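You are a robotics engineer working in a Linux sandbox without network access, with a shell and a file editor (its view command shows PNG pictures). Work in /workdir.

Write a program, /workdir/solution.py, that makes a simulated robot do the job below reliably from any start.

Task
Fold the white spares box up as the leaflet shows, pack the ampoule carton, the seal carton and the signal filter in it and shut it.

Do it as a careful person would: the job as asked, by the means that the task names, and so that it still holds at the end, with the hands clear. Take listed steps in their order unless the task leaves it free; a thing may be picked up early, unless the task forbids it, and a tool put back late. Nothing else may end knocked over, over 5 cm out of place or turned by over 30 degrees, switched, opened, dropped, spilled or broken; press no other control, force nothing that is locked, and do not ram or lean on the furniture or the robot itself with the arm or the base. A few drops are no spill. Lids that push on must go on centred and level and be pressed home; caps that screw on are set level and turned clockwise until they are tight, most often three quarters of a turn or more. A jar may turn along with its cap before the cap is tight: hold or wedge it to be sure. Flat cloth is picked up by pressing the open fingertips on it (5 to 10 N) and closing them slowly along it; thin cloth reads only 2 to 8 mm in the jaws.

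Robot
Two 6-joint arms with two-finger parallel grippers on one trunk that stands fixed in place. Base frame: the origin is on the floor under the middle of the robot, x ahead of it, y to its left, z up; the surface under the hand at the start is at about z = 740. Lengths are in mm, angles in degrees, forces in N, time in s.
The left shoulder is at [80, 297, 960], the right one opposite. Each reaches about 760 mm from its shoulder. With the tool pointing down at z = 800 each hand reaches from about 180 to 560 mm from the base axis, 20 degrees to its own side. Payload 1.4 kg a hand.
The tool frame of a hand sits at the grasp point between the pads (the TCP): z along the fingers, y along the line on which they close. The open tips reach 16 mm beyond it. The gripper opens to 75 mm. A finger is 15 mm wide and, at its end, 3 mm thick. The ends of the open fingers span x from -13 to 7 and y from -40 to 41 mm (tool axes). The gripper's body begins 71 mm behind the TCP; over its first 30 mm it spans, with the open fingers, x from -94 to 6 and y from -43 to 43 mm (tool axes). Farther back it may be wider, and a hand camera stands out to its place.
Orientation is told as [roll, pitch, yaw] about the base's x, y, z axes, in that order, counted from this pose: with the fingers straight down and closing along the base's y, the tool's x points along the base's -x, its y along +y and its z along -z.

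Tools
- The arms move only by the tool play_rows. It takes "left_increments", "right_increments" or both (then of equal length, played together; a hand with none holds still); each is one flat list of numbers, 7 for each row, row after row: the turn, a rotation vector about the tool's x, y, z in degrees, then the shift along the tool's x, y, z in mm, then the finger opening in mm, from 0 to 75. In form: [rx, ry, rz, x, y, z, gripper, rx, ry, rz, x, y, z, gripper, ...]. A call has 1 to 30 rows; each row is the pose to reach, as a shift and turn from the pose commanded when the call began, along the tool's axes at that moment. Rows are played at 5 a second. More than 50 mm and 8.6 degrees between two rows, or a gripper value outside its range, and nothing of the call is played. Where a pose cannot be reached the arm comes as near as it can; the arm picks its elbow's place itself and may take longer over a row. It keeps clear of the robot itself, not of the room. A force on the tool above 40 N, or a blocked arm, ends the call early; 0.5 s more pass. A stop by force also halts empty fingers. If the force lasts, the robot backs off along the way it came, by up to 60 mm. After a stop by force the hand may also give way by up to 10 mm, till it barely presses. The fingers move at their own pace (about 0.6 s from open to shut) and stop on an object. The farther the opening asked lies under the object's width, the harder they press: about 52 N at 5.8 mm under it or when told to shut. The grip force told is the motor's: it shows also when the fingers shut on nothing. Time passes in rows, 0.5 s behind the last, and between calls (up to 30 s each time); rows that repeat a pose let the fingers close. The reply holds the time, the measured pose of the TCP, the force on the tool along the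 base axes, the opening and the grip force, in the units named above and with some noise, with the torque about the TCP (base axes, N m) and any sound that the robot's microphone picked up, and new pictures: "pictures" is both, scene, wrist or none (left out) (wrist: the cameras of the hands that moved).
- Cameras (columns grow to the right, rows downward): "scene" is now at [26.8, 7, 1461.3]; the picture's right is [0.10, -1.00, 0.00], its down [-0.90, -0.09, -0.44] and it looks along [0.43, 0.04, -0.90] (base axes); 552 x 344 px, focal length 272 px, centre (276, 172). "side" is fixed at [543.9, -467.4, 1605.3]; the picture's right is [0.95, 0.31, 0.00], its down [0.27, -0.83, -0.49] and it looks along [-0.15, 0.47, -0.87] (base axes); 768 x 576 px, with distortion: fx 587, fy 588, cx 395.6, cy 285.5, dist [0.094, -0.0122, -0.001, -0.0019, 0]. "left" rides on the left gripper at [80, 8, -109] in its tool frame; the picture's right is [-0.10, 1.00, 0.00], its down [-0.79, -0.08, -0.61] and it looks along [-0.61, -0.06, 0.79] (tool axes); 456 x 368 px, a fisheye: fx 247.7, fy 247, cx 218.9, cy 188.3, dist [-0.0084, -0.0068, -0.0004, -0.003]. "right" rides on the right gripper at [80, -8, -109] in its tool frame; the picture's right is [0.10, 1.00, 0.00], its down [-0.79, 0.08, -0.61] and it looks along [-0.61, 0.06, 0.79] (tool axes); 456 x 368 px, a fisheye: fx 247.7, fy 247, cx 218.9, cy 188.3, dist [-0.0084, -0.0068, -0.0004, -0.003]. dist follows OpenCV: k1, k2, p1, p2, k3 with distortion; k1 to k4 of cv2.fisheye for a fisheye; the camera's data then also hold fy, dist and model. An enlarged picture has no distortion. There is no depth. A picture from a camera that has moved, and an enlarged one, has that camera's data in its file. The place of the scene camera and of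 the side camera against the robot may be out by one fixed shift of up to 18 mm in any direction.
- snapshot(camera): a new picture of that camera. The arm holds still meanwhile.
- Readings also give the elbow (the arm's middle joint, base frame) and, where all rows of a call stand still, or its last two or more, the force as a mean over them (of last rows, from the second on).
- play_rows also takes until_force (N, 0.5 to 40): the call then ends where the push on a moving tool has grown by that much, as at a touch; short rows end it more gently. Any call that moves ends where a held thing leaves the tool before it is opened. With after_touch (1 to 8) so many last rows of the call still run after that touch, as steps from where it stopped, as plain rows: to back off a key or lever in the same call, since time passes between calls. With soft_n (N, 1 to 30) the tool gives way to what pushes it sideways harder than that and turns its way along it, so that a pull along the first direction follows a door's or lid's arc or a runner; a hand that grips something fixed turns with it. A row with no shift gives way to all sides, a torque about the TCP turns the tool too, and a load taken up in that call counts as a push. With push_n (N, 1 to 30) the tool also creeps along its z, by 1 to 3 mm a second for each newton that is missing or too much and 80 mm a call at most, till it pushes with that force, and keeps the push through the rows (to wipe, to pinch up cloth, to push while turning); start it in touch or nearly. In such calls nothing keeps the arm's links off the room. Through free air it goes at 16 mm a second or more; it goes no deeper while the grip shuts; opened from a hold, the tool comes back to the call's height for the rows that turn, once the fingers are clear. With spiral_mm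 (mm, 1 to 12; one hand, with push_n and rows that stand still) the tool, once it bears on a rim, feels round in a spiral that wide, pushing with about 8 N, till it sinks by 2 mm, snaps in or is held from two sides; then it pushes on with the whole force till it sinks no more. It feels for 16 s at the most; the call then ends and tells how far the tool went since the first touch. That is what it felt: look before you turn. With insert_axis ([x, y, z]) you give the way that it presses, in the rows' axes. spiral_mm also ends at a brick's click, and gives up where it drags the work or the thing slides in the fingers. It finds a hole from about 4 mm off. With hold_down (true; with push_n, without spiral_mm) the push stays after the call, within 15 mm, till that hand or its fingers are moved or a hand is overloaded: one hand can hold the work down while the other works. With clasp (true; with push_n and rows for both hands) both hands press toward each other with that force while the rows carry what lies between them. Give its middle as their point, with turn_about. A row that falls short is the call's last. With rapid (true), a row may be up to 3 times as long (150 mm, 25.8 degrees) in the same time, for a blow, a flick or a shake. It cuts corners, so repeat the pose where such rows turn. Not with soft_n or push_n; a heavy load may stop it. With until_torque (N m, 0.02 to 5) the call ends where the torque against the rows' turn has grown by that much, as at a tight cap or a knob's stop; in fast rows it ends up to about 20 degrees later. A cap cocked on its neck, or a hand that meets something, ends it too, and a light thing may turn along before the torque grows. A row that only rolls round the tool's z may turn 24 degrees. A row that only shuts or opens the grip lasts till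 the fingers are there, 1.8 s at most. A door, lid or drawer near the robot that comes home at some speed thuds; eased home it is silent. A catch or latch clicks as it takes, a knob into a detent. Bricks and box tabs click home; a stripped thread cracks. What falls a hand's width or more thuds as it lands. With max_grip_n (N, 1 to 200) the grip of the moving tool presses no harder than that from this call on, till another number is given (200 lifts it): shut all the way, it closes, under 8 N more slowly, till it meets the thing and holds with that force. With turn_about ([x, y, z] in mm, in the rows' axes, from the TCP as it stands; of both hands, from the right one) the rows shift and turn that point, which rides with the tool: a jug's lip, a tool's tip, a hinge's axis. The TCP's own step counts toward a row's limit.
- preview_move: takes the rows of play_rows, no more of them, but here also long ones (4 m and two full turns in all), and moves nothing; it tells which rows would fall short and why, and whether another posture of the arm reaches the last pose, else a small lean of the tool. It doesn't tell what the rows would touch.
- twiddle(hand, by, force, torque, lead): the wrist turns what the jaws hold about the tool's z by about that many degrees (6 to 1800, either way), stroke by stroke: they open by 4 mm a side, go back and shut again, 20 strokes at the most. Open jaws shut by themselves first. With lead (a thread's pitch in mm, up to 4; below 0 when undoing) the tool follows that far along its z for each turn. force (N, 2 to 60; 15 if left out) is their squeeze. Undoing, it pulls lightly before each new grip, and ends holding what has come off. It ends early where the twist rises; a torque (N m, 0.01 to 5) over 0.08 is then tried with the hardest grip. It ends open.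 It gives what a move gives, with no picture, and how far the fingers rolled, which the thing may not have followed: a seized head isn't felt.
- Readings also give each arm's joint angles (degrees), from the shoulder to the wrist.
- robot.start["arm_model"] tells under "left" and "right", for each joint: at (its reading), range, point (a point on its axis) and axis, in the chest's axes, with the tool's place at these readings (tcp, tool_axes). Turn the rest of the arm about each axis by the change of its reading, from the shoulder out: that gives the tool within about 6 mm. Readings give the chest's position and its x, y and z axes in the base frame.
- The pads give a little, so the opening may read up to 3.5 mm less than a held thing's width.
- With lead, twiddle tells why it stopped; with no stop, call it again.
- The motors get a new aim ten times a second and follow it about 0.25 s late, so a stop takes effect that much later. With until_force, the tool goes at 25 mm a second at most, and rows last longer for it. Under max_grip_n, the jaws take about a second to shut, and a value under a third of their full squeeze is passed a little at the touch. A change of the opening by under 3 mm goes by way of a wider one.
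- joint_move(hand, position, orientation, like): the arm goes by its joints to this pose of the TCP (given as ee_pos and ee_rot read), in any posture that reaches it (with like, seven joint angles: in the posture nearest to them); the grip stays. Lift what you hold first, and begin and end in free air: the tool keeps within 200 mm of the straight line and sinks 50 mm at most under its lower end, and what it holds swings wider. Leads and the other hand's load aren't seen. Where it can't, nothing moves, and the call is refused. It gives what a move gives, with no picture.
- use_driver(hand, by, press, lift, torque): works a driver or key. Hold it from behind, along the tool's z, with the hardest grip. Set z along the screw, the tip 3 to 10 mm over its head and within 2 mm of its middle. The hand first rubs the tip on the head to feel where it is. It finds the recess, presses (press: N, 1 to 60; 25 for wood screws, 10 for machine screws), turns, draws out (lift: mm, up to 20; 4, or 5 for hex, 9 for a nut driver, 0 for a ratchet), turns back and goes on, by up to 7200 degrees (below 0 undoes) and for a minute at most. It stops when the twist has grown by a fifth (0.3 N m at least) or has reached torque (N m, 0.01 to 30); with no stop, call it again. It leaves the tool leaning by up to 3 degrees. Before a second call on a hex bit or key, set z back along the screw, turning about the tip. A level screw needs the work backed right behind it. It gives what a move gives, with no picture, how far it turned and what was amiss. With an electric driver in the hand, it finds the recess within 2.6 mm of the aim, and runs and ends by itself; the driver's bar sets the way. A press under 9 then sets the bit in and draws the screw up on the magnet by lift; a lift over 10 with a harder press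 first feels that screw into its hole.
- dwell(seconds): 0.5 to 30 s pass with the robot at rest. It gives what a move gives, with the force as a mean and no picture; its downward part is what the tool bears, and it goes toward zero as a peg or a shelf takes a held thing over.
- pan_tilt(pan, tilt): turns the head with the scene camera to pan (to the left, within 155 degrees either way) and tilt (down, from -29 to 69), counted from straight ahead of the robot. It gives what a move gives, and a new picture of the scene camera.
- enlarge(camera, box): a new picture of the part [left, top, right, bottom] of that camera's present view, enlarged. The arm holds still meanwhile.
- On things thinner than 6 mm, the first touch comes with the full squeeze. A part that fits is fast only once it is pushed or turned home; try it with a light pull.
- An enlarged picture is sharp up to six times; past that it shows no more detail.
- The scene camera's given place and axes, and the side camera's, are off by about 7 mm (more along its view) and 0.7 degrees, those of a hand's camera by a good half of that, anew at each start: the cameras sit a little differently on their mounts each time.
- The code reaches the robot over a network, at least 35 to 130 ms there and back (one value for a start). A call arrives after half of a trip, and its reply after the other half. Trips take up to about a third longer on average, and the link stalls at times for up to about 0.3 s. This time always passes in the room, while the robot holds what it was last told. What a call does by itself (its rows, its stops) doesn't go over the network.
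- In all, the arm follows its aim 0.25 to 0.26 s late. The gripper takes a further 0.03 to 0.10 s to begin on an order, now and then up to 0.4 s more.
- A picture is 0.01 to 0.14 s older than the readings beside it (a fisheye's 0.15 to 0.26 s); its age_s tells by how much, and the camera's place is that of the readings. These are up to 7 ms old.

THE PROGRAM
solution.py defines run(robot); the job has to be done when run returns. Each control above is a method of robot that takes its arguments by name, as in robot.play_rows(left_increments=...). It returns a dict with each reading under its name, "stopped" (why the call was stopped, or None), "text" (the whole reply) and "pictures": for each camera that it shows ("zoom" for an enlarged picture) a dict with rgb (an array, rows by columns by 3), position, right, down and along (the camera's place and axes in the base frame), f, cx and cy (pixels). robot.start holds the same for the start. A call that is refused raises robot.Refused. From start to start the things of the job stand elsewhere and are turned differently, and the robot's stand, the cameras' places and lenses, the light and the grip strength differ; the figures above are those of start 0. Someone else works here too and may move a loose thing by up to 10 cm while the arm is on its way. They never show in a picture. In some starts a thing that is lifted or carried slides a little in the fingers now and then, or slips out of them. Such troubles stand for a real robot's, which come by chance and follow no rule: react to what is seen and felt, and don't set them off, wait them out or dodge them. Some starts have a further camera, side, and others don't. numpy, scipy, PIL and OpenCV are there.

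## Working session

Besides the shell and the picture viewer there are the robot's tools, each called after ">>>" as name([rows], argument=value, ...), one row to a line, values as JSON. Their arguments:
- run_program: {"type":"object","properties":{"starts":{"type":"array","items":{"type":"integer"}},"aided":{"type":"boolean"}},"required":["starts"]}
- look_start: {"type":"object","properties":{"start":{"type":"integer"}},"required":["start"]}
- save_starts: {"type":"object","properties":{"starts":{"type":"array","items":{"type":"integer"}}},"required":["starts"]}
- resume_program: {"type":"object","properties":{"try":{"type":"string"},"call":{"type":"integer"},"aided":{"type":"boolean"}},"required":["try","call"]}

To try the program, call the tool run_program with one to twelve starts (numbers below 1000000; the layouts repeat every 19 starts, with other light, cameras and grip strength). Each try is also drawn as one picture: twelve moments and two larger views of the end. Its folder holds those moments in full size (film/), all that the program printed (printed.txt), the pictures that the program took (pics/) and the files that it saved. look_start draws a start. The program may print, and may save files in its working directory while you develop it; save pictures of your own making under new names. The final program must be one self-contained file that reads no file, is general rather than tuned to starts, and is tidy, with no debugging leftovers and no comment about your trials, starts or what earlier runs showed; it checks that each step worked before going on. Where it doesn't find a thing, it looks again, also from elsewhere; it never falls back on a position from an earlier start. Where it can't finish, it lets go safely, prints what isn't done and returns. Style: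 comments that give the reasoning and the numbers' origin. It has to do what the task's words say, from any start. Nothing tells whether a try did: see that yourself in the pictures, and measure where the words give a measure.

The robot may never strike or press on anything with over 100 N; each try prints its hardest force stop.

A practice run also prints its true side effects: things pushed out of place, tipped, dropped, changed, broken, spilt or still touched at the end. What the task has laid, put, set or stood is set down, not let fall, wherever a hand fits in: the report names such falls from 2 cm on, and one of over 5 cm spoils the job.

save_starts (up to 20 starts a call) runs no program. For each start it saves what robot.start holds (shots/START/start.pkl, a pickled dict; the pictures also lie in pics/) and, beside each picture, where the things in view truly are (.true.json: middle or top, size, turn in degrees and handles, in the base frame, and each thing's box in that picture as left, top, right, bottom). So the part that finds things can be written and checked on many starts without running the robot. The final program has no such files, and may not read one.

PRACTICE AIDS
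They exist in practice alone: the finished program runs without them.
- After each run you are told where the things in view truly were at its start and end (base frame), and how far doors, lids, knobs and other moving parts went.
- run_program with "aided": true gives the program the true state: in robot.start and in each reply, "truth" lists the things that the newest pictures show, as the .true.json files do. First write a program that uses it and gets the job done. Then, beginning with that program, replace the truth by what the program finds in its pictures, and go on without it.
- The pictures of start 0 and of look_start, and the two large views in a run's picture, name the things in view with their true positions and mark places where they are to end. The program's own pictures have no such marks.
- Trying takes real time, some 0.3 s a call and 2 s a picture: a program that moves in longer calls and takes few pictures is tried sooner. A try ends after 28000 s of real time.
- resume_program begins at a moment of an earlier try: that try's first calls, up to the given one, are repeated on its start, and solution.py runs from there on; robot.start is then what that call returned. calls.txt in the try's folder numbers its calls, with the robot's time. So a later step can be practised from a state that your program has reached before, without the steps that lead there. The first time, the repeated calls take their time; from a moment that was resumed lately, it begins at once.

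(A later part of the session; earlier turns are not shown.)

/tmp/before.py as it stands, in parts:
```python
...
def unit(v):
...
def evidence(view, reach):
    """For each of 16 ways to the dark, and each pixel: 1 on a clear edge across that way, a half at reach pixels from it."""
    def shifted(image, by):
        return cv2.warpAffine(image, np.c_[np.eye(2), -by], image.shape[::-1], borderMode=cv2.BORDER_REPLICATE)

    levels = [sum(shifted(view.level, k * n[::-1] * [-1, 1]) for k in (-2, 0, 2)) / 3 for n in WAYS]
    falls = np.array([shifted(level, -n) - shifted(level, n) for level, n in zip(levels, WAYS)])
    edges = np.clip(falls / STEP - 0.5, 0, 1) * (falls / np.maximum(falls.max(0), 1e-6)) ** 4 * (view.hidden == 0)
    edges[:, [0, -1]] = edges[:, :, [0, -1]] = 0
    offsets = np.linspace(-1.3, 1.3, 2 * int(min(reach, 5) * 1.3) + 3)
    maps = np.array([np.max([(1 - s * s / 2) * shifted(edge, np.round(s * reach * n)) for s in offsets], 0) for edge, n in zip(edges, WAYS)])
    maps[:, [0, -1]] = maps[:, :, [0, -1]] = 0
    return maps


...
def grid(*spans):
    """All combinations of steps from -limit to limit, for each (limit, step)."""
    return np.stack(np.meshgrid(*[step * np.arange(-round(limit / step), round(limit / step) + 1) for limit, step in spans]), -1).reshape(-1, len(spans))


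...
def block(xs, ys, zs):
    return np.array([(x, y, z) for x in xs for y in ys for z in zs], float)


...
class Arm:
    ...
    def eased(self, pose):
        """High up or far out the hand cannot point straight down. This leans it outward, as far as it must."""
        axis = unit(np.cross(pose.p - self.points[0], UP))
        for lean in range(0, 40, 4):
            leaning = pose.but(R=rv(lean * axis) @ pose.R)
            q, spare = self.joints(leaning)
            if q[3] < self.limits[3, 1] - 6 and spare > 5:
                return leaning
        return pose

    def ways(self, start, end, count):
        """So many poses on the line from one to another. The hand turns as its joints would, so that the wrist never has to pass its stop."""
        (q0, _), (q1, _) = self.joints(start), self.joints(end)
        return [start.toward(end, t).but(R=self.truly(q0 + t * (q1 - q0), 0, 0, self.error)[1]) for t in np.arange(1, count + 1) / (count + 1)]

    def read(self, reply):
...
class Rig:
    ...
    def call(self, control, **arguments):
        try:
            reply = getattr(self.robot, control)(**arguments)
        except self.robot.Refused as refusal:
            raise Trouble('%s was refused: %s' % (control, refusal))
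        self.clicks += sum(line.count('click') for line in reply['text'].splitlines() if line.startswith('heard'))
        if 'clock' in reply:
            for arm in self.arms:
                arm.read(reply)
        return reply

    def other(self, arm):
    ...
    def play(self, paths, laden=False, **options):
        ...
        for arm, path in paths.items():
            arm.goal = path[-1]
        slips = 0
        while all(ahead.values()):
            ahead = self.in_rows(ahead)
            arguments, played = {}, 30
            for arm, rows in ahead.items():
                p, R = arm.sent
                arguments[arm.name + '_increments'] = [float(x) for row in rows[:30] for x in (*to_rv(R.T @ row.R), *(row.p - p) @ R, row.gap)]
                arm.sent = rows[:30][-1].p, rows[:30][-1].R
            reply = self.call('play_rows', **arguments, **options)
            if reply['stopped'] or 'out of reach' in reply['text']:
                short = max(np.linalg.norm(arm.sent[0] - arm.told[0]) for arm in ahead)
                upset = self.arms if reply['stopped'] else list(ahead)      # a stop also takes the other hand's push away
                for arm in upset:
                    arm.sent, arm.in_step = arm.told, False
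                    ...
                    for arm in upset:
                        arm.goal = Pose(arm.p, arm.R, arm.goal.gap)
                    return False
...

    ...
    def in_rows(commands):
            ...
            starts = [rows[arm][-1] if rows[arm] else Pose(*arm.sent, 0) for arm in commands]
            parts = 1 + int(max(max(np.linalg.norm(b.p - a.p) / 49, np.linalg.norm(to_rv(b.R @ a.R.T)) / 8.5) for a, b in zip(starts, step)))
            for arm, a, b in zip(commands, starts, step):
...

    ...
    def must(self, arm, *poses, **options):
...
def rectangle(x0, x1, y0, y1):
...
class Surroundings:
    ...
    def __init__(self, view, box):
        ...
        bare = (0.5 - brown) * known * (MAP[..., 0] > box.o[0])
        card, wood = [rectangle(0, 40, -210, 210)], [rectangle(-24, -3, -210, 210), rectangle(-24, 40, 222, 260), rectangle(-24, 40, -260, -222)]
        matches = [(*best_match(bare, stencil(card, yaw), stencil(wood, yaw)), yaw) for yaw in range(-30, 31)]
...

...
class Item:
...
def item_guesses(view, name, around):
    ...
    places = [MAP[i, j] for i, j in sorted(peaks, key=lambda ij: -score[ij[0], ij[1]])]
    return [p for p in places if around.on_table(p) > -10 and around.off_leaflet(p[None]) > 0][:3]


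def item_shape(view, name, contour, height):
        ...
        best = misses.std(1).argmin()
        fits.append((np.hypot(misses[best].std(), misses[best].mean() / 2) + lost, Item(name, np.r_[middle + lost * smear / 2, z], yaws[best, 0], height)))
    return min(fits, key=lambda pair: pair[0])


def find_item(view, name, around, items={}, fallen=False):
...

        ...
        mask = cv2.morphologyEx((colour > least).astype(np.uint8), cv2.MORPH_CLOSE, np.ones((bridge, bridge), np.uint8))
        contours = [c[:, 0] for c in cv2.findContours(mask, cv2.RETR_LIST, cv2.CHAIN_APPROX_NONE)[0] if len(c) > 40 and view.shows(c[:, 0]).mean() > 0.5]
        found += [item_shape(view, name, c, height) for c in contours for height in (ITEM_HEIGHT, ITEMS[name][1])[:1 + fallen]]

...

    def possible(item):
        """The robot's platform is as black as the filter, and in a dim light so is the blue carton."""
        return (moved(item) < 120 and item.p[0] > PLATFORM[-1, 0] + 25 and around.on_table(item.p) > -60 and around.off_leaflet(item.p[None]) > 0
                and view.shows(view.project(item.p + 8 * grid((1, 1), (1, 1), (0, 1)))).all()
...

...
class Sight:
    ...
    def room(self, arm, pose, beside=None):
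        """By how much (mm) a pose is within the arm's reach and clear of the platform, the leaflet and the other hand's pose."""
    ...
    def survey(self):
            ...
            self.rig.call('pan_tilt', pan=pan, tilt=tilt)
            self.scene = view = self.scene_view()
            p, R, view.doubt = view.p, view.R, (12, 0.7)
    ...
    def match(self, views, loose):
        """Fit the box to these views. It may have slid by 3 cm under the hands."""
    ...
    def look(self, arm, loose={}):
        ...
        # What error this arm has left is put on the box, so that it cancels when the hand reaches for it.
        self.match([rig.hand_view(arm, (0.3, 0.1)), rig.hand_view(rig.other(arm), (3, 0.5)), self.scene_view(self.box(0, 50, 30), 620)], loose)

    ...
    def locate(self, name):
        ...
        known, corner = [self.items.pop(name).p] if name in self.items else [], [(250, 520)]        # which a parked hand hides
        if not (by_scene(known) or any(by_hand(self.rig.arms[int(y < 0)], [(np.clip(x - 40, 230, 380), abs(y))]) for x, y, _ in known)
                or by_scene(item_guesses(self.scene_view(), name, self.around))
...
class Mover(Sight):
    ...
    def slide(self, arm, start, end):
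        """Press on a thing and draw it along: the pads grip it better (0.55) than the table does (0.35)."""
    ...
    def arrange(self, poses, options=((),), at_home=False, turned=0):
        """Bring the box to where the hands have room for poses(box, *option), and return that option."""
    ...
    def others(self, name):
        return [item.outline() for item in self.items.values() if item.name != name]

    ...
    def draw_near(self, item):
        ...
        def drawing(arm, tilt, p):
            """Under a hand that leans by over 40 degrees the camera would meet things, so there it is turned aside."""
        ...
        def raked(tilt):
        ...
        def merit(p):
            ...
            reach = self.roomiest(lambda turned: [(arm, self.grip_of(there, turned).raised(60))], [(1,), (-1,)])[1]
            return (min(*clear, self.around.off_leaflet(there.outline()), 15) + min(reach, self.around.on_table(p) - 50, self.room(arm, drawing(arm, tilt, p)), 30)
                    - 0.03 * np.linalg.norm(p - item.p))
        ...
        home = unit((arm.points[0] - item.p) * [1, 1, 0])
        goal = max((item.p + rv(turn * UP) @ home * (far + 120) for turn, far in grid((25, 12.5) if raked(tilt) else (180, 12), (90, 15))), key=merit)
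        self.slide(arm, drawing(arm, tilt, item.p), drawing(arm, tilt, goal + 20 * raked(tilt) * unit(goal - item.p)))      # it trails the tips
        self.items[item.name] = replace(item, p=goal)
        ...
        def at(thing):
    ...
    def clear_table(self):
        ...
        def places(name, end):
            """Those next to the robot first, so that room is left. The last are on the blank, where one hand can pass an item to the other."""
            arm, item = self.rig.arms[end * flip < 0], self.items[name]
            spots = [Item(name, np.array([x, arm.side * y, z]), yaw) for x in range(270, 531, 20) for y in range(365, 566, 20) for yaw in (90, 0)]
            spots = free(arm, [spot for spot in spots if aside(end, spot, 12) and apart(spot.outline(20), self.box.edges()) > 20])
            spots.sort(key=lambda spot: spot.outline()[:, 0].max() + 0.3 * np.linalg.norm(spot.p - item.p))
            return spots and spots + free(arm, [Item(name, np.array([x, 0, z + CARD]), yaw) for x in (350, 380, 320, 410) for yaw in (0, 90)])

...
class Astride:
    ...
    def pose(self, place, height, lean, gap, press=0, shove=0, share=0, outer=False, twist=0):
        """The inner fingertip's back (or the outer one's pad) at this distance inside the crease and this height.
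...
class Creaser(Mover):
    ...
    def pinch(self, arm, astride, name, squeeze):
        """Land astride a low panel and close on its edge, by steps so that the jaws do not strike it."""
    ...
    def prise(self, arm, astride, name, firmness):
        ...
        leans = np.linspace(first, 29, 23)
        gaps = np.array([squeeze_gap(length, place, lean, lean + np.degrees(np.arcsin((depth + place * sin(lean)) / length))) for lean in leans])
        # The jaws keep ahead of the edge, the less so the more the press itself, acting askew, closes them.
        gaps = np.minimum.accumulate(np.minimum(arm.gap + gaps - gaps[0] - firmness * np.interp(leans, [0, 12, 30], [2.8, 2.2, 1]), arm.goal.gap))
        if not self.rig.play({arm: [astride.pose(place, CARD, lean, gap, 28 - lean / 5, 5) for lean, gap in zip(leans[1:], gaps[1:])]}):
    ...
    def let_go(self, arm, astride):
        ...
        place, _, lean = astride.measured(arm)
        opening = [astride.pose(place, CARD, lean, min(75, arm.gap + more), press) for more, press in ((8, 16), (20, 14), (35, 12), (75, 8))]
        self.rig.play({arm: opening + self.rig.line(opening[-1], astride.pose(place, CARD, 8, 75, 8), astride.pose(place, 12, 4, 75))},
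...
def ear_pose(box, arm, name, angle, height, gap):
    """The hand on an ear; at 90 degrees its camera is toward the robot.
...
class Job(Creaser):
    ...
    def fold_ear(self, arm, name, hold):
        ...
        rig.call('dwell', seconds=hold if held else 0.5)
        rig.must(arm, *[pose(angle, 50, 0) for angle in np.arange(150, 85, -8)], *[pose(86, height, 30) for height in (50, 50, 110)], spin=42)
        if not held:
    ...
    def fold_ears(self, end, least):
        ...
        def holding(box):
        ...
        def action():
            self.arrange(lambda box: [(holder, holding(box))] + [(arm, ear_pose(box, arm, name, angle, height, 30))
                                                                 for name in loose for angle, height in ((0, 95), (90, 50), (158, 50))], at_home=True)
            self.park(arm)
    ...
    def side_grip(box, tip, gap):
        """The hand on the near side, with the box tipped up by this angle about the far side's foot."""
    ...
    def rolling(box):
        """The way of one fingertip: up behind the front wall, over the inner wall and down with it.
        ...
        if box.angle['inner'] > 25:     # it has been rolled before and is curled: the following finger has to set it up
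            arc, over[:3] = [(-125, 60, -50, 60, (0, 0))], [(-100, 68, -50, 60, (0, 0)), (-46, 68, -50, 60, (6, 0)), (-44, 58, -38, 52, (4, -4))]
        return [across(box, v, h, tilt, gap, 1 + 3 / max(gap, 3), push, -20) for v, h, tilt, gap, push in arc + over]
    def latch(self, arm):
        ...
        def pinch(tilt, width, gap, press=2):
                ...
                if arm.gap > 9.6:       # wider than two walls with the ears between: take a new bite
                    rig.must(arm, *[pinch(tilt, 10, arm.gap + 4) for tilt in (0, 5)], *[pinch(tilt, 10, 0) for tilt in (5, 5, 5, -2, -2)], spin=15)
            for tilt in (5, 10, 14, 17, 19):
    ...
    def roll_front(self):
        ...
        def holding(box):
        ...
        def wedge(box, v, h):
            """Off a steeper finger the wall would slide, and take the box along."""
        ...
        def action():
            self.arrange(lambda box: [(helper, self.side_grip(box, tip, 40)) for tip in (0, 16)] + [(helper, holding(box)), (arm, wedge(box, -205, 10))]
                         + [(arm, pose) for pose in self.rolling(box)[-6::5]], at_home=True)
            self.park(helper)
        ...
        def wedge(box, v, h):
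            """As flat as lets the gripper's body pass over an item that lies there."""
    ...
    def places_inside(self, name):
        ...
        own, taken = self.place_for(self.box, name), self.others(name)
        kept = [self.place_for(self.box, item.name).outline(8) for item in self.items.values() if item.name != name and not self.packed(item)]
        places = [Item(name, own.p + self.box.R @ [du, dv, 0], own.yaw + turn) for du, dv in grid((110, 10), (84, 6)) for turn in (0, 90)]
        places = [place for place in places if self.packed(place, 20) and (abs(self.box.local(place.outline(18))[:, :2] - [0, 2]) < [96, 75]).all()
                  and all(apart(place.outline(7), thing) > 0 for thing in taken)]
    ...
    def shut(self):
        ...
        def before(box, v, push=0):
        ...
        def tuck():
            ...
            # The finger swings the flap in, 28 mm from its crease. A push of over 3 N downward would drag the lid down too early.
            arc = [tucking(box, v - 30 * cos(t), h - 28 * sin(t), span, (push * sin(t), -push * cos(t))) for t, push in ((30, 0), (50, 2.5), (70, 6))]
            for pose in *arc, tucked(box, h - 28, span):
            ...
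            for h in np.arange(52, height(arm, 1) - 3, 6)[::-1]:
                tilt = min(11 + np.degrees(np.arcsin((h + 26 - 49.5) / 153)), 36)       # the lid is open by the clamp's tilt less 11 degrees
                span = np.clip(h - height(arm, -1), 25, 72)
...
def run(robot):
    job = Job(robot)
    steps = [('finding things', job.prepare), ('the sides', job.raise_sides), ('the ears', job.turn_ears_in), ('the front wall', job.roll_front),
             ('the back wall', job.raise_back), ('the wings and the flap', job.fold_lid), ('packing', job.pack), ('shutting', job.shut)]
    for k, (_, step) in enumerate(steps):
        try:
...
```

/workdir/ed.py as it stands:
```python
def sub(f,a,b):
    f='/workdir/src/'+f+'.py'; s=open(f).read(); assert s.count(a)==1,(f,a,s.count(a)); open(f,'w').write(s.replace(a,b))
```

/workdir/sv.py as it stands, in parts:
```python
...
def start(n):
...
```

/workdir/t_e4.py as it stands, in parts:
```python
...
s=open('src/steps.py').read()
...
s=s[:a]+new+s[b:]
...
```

```bash
cd /workdir && cat > t_wrap.py <<'E'
import io, tokenize
from ed import sub
def brk(f, start, at):
    p='src/%s.py'%f; L=open(p).read().split('\n'); k=[i for i,l in enumerate(L) if l.strip().startswith(start) and len(l)>140]; assert len(k)==1,(f,start,k); k=k[0]
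    l=L[k]; c=l.rindex(at) if l.count(at)>1 and at.startswith(' for') is False else l.index(at)
    st=[]; q=None
    for i,ch in enumerate(l[:c]):
        if q: q=None if ch==q else q
        elif ch in '\'"': q=ch
        elif ch in '([{': st.append(i)
        elif ch in ')]}' and st: st.pop()
    ind=st[-1]+1 if st else len(l)-len(l.lstrip())
    L[k:k+1]=[l[:c].rstrip(),' '*ind+l[c:].lstrip()]; open(p,'w').write('\n'.join(L)); print(L[k]); print(L[k+1])
for a in [('see','maps = np.array',' for edge, n'),('arm','return [start.toward',' for t in'),('arm',"arguments[arm.name",' for x in'),
 ('arm','parts = 1',' for a, b'),('find','fits.append',' Item(name'),('find','contours =',' if len(c)'),('find','return (moved',' and around.off_leaflet'),
 ('job','self.match([rig',' self.scene_view'),('move','return (min(*clear',' + min(reach'),('move','goal = max',' for turn, far'),
 ('move','spots = [Item',' for x in'),('move','return spots and',' for x in'),('fold','gaps = np.array',' for lean in'),('fold','gaps = np.minimum',' arm.goal.gap'),
 ('fold','opening = [',' for more'),('steps','rig.must(arm, *[pose(angle, 50, 0) for angle in np.arange',' *[pose(86'),
 ('steps','rig.must(arm, *[pinch(tilt, 10, arm.gap',' *[pinch(tilt, 10, 0)'),('steps','kept = [',' if item.name'),('steps','places = [place for',' and (abs'),
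 ('steps','arc = [tucking',' for t, push'),('job','or any(by_hand',' for arm in')]: brk(*a)
sub('see','''    return np.stack(np.meshgrid(*[step * np.arange(-round(limit / step), round(limit / step) + 1) for limit, step in spans]), -1).reshape(-1, len(spans))''',
'''    axes = [step * np.arange(-round(limit / step), round(limit / step) + 1) for limit, step in spans]
    return np.stack(np.meshgrid(*axes), -1).reshape(-1, len(spans))''')
sub('arm','So many poses on the line from one to another. The hand turns as its joints would, so that the wrist never has to pass its stop.','So many poses on the line from one to another. The hand turns as its joints would, lest the wrist meet its stop.')
sub('find','''        card, wood = [rectangle(0, 40, -210, 210)], [rectangle(-24, -3, -210, 210), rectangle(-24, 40, 222, 260), rectangle(-24, 40, -260, -222)]''',
'''        card = [rectangle(0, 40, -210, 210)]
        wood = [rectangle(-24, -3, -210, 210), rectangle(-24, 40, 222, 260), rectangle(-24, 40, -260, -222)]''')
sub('move','''        self.slide(arm, drawing(arm, tilt, item.p), drawing(arm, tilt, goal + 20 * raked(tilt) * unit(goal - item.p)))      # it trails the tips''',
'''        beyond = 20 * raked(tilt) * unit(goal - item.p)     # a raked item trails the fingertips
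        self.slide(arm, drawing(arm, tilt, item.p), drawing(arm, tilt, goal + beyond))''')
sub('move','Those next to the robot first, so that room is left. The last are on the blank, where one hand can pass an item to the other.','Those next to the robot first, to leave room. The last are on the blank, where one hand can pass an item to the other.')
sub('steps','''            self.arrange(lambda box: [(holder, holding(box))] + [(arm, ear_pose(box, arm, name, angle, height, 30))
                                                                 for name in loose for angle, height in ((0, 95), (90, 50), (158, 50))], at_home=True)''',
'''            self.arrange(lambda box: [(holder, holding(box))] + [(arm, ear_pose(box, arm, name, *stage, 30)) for name in loose
                                                                 for stage in ((0, 95), (90, 50), (158, 50))], at_home=True)''')
sub('steps','''            arc, over[:3] = [(-125, 60, -50, 60, (0, 0))], [(-100, 68, -50, 60, (0, 0)), (-46, 68, -50, 60, (6, 0)), (-44, 58, -38, 52, (4, -4))]''',
'''            arc = [(-125, 60, -50, 60, (0, 0))]
            over[:3] = (-100, 68, -50, 60, (0, 0)), (-46, 68, -50, 60, (6, 0)), (-44, 58, -38, 52, (4, -4))''')
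sub('steps','''            self.arrange(lambda box: [(helper, self.side_grip(box, tip, 40)) for tip in (0, 16)] + [(helper, holding(box)), (arm, wedge(box, -205, 10))]
                         + [(arm, pose) for pose in self.rolling(box)[-6::5]], at_home=True)''',
'''            self.arrange(lambda box: [(helper, self.side_grip(box, tip, 40)) for tip in (0, 16)] + [(helper, holding(box))]
                         + [(arm, pose) for pose in [wedge(box, -205, 10)] + self.rolling(box)[-6::5]], at_home=True)''')
sub('steps','''                tilt = min(11 + np.degrees(np.arcsin((h + 26 - 49.5) / 153)), 36)       # the lid is open by the clamp's tilt less 11 degrees''',
'''                tilt = min(11 + np.degrees(np.arcsin((h + 26 - 49.5) / 153)), 36)       # the lid is open by this tilt less 11 degrees''')
sub('steps','''    steps = [('finding things', job.prepare), ('the sides', job.raise_sides), ('the ears', job.turn_ears_in), ('the front wall', job.roll_front),
             ('the back wall', job.raise_back), ('the wings and the flap', job.fold_lid), ('packing', job.pack), ('shutting', job.shut)]''',
'''    steps = [('finding things', job.prepare), ('the sides', job.raise_sides), ('the ears', job.turn_ears_in),
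             ('the front wall', job.roll_front), ('the back wall', job.raise_back), ('the wings and the flap', job.fold_lid),
             ('packing', job.pack), ('shutting', job.shut)]''')
E
python3 t_wrap.py; awk 'length>140 && !/# DEV$/ {print FILENAME":"FNR": "$0}' src/{kin,box,see,arm,find,job,move,fold,steps}.py; ./fin /tmp/after.py; python3 - <<'E'
import ast,difflib
a,b=[ast.unparse(ast.parse(open(f).read())).split('\n') for f in ('/tmp/before.py','/tmp/after.py')]
for l in difflib.unified_diff(a,b,n=0,lineterm=''):
    if not l.startswith('@@'): print(l[:220])
E
```

```text
    maps = np.array([np.max([(1 - s * s / 2) * shifted(edge, np.round(s * reach * n)) for s in offsets], 0)
                     for edge, n in zip(edges, WAYS)])
        return [start.toward(end, t).but(R=self.truly(q0 + t * (q1 - q0), 0, 0, self.error)[1])
                for t in np.arange(1, count + 1) / (count + 1)]
                arguments[arm.name + '_increments'] = [float(x) for row in rows[:30]
                                                       for x in (*to_rv(R.T @ row.R), *(row.p - p) @ R, row.gap)]
            parts = 1 + int(max(max(np.linalg.norm(b.p - a.p) / 49, np.linalg.norm(to_rv(b.R @ a.R.T)) / 8.5)
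                                for a, b in zip(starts, step)))
        fits.append((np.hypot(misses[best].std(), misses[best].mean() / 2) + lost,
                     Item(name, np.r_[middle + lost * smear / 2, z], yaws[best, 0], height)))
        contours = [c[:, 0] for c in cv2.findContours(mask, cv2.RETR_LIST, cv2.CHAIN_APPROX_NONE)[0]
                    if len(c) > 40 and view.shows(c[:, 0]).mean() > 0.5]
        return (moved(item) < 120 and item.p[0] > PLATFORM[-1, 0] + 25 and around.on_table(item.p) > -60
                and around.off_leaflet(item.p[None]) > 0
        self.match([rig.hand_view(arm, (0.3, 0.1)), rig.hand_view(rig.other(arm), (3, 0.5)),
                    self.scene_view(self.box(0, 50, 30), 620)], loose)
            return (min(*clear, self.around.off_leaflet(there.outline()), 15)
                    + min(reach, self.around.on_table(p) - 50, self.room(arm, drawing(arm, tilt, p)), 30)
        goal = max((item.p + rv(turn * UP) @ home * (far + 120)
                    for turn, far in grid((25, 12.5) if raked(tilt) else (180, 12), (90, 15))), key=merit)
            spots = [Item(name, np.array([x, arm.side * y, z]), yaw)
                     for x in range(270, 531, 20) for y in range(365, 566, 20) for yaw in (90, 0)]
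            return spots and spots + free(arm, [Item(name, np.array([x, 0, z + CARD]), yaw)
                                                for x in (350, 380, 320, 410) for yaw in (0, 90)])
        gaps = np.array([squeeze_gap(length, place, lean, lean + np.degrees(np.arcsin((depth + place * sin(lean)) / length)))
                         for lean in leans])
        gaps = np.minimum.accumulate(np.minimum(arm.gap + gaps - gaps[0] - firmness * np.interp(leans, [0, 12, 30], [2.8, 2.2, 1]),
                                                arm.goal.gap))
        opening = [astride.pose(place, CARD, lean, min(75, arm.gap + more), press)
                   for more, press in ((8, 16), (20, 14), (35, 12), (75, 8))]
        rig.must(arm, *[pose(angle, 50, 0) for angle in np.arange(150, 85, -8)],
                 *[pose(86, height, 30) for height in (50, 50, 110)], spin=42)
                    rig.must(arm, *[pinch(tilt, 10, arm.gap + 4) for tilt in (0, 5)],
                             *[pinch(tilt, 10, 0) for tilt in (5, 5, 5, -2, -2)], spin=15)
        kept = [self.place_for(self.box, item.name).outline(8) for item in self.items.values()
                if item.name != name and not self.packed(item)]
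        places = [place for place in places if self.packed(place, 20)
                  and (abs(self.box.local(place.outline(18))[:, :2] - [0, 2]) < [96, 75]).all()
            arc = [tucking(box, v - 30 * cos(t), h - 28 * sin(t), span, (push * sin(t), -push * cos(t)))
                   for t, push in ((30, 0), (50, 2.5), (70, 6))]
                or any(by_hand(arm, places) for places in (corner, [(230, 430), (350, 360), (230, 230), (350, 180), (230, 40)])
                       for arm in self.rig.arms)):
2207 lines
--- 
+++ 
-    return np.stack(np.meshgrid(*[step * np.arange(-round(limit / step), round(limit / step) + 1) for limit, step in spans]), -1).reshape(-1, len(spans))
+    axes = [step * np.arange(-round(limit / step), round(limit / step) + 1) for limit, step in spans]
+    return np.stack(np.meshgrid(*axes), -1).reshape(-1, len(spans))
-        """So many poses on the line from one to another. The hand turns as its joints would, so that the wrist never has to pass its stop."""
+        """So many poses on the line from one to another. The hand turns as its joints would, lest the wrist meet its stop."""
-        card, wood = ([rectangle(0, 40, -210, 210)], [rectangle(-24, -3, -210, 210), rectangle(-24, 40, 222, 260), rectangle(-24, 40, -260, -222)])
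+        card = [rectangle(0, 40, -210, 210)]
+        wood = [rectangle(-24, -3, -210, 210), rectangle(-24, 40, 222, 260), rectangle(-24, 40, -260, -222)]
-        self.slide(arm, drawing(arm, tilt, item.p), drawing(arm, tilt, goal + 20 * raked(tilt) * unit(goal - item.p)))
+        beyond = 20 * raked(tilt) * unit(goal - item.p)
+        self.slide(arm, drawing(arm, tilt, item.p), drawing(arm, tilt, goal + beyond))
-            """Those next to the robot first, so that room is left. The last are on the blank, where one hand can pass an item to the other."""
+            """Those next to the robot first, to leave room. The last are on the blank, where one hand can pass an item to the other."""
-            self.arrange(lambda box: [(holder, holding(box))] + [(arm, ear_pose(box, arm, name, angle, height, 30)) for name in loose for angle, height in ((0, 95), (90, 50), (158, 50))], at_home=True)
+            self.arrange(lambda box: [(holder, holding(box))] + [(arm, ear_pose(box, arm, name, *stage, 30)) for name in loose for stage in ((0, 95), (90, 50), (158, 50))], at_home=True)
-            arc, over[:3] = ([(-125, 60, -50, 60, (0, 0))], [(-100, 68, -50, 60, (0, 0)), (-46, 68, -50, 60, (6, 0)), (-44, 58, -38, 52, (4, -4))])
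+            arc = [(-125, 60, -50, 60, (0, 0))]
+            over[:3] = ((-100, 68, -50, 60, (0, 0)), (-46, 68, -50, 60, (6, 0)), (-44, 58, -38, 52, (4, -4)))
-            self.arrange(lambda box: [(helper, self.side_grip(box, tip, 40)) for tip in (0, 16)] + [(helper, holding(box)), (arm, wedge(box, -205, 10))] + [(arm, pose) for pose in self.rolling(box)[-6::5]], at_home=True
+            self.arrange(lambda box: [(helper, self.side_grip(box, tip, 40)) for tip in (0, 16)] + [(helper, holding(box))] + [(arm, pose) for pose in [wedge(box, -205, 10)] + self.rolling(box)[-6::5]], at_home=True)
```

```bash
cd /workdir && grep -n "beyond" src/move.py; ./mk QUIET=1
```

```text
183:        beyond = 20 * raked(tilt) * unit(goal - item.p)     # a raked item trails the fingertips
184:        self.slide(arm, drawing(arm, tilt, item.p), drawing(arm, tilt, goal + beyond))
```

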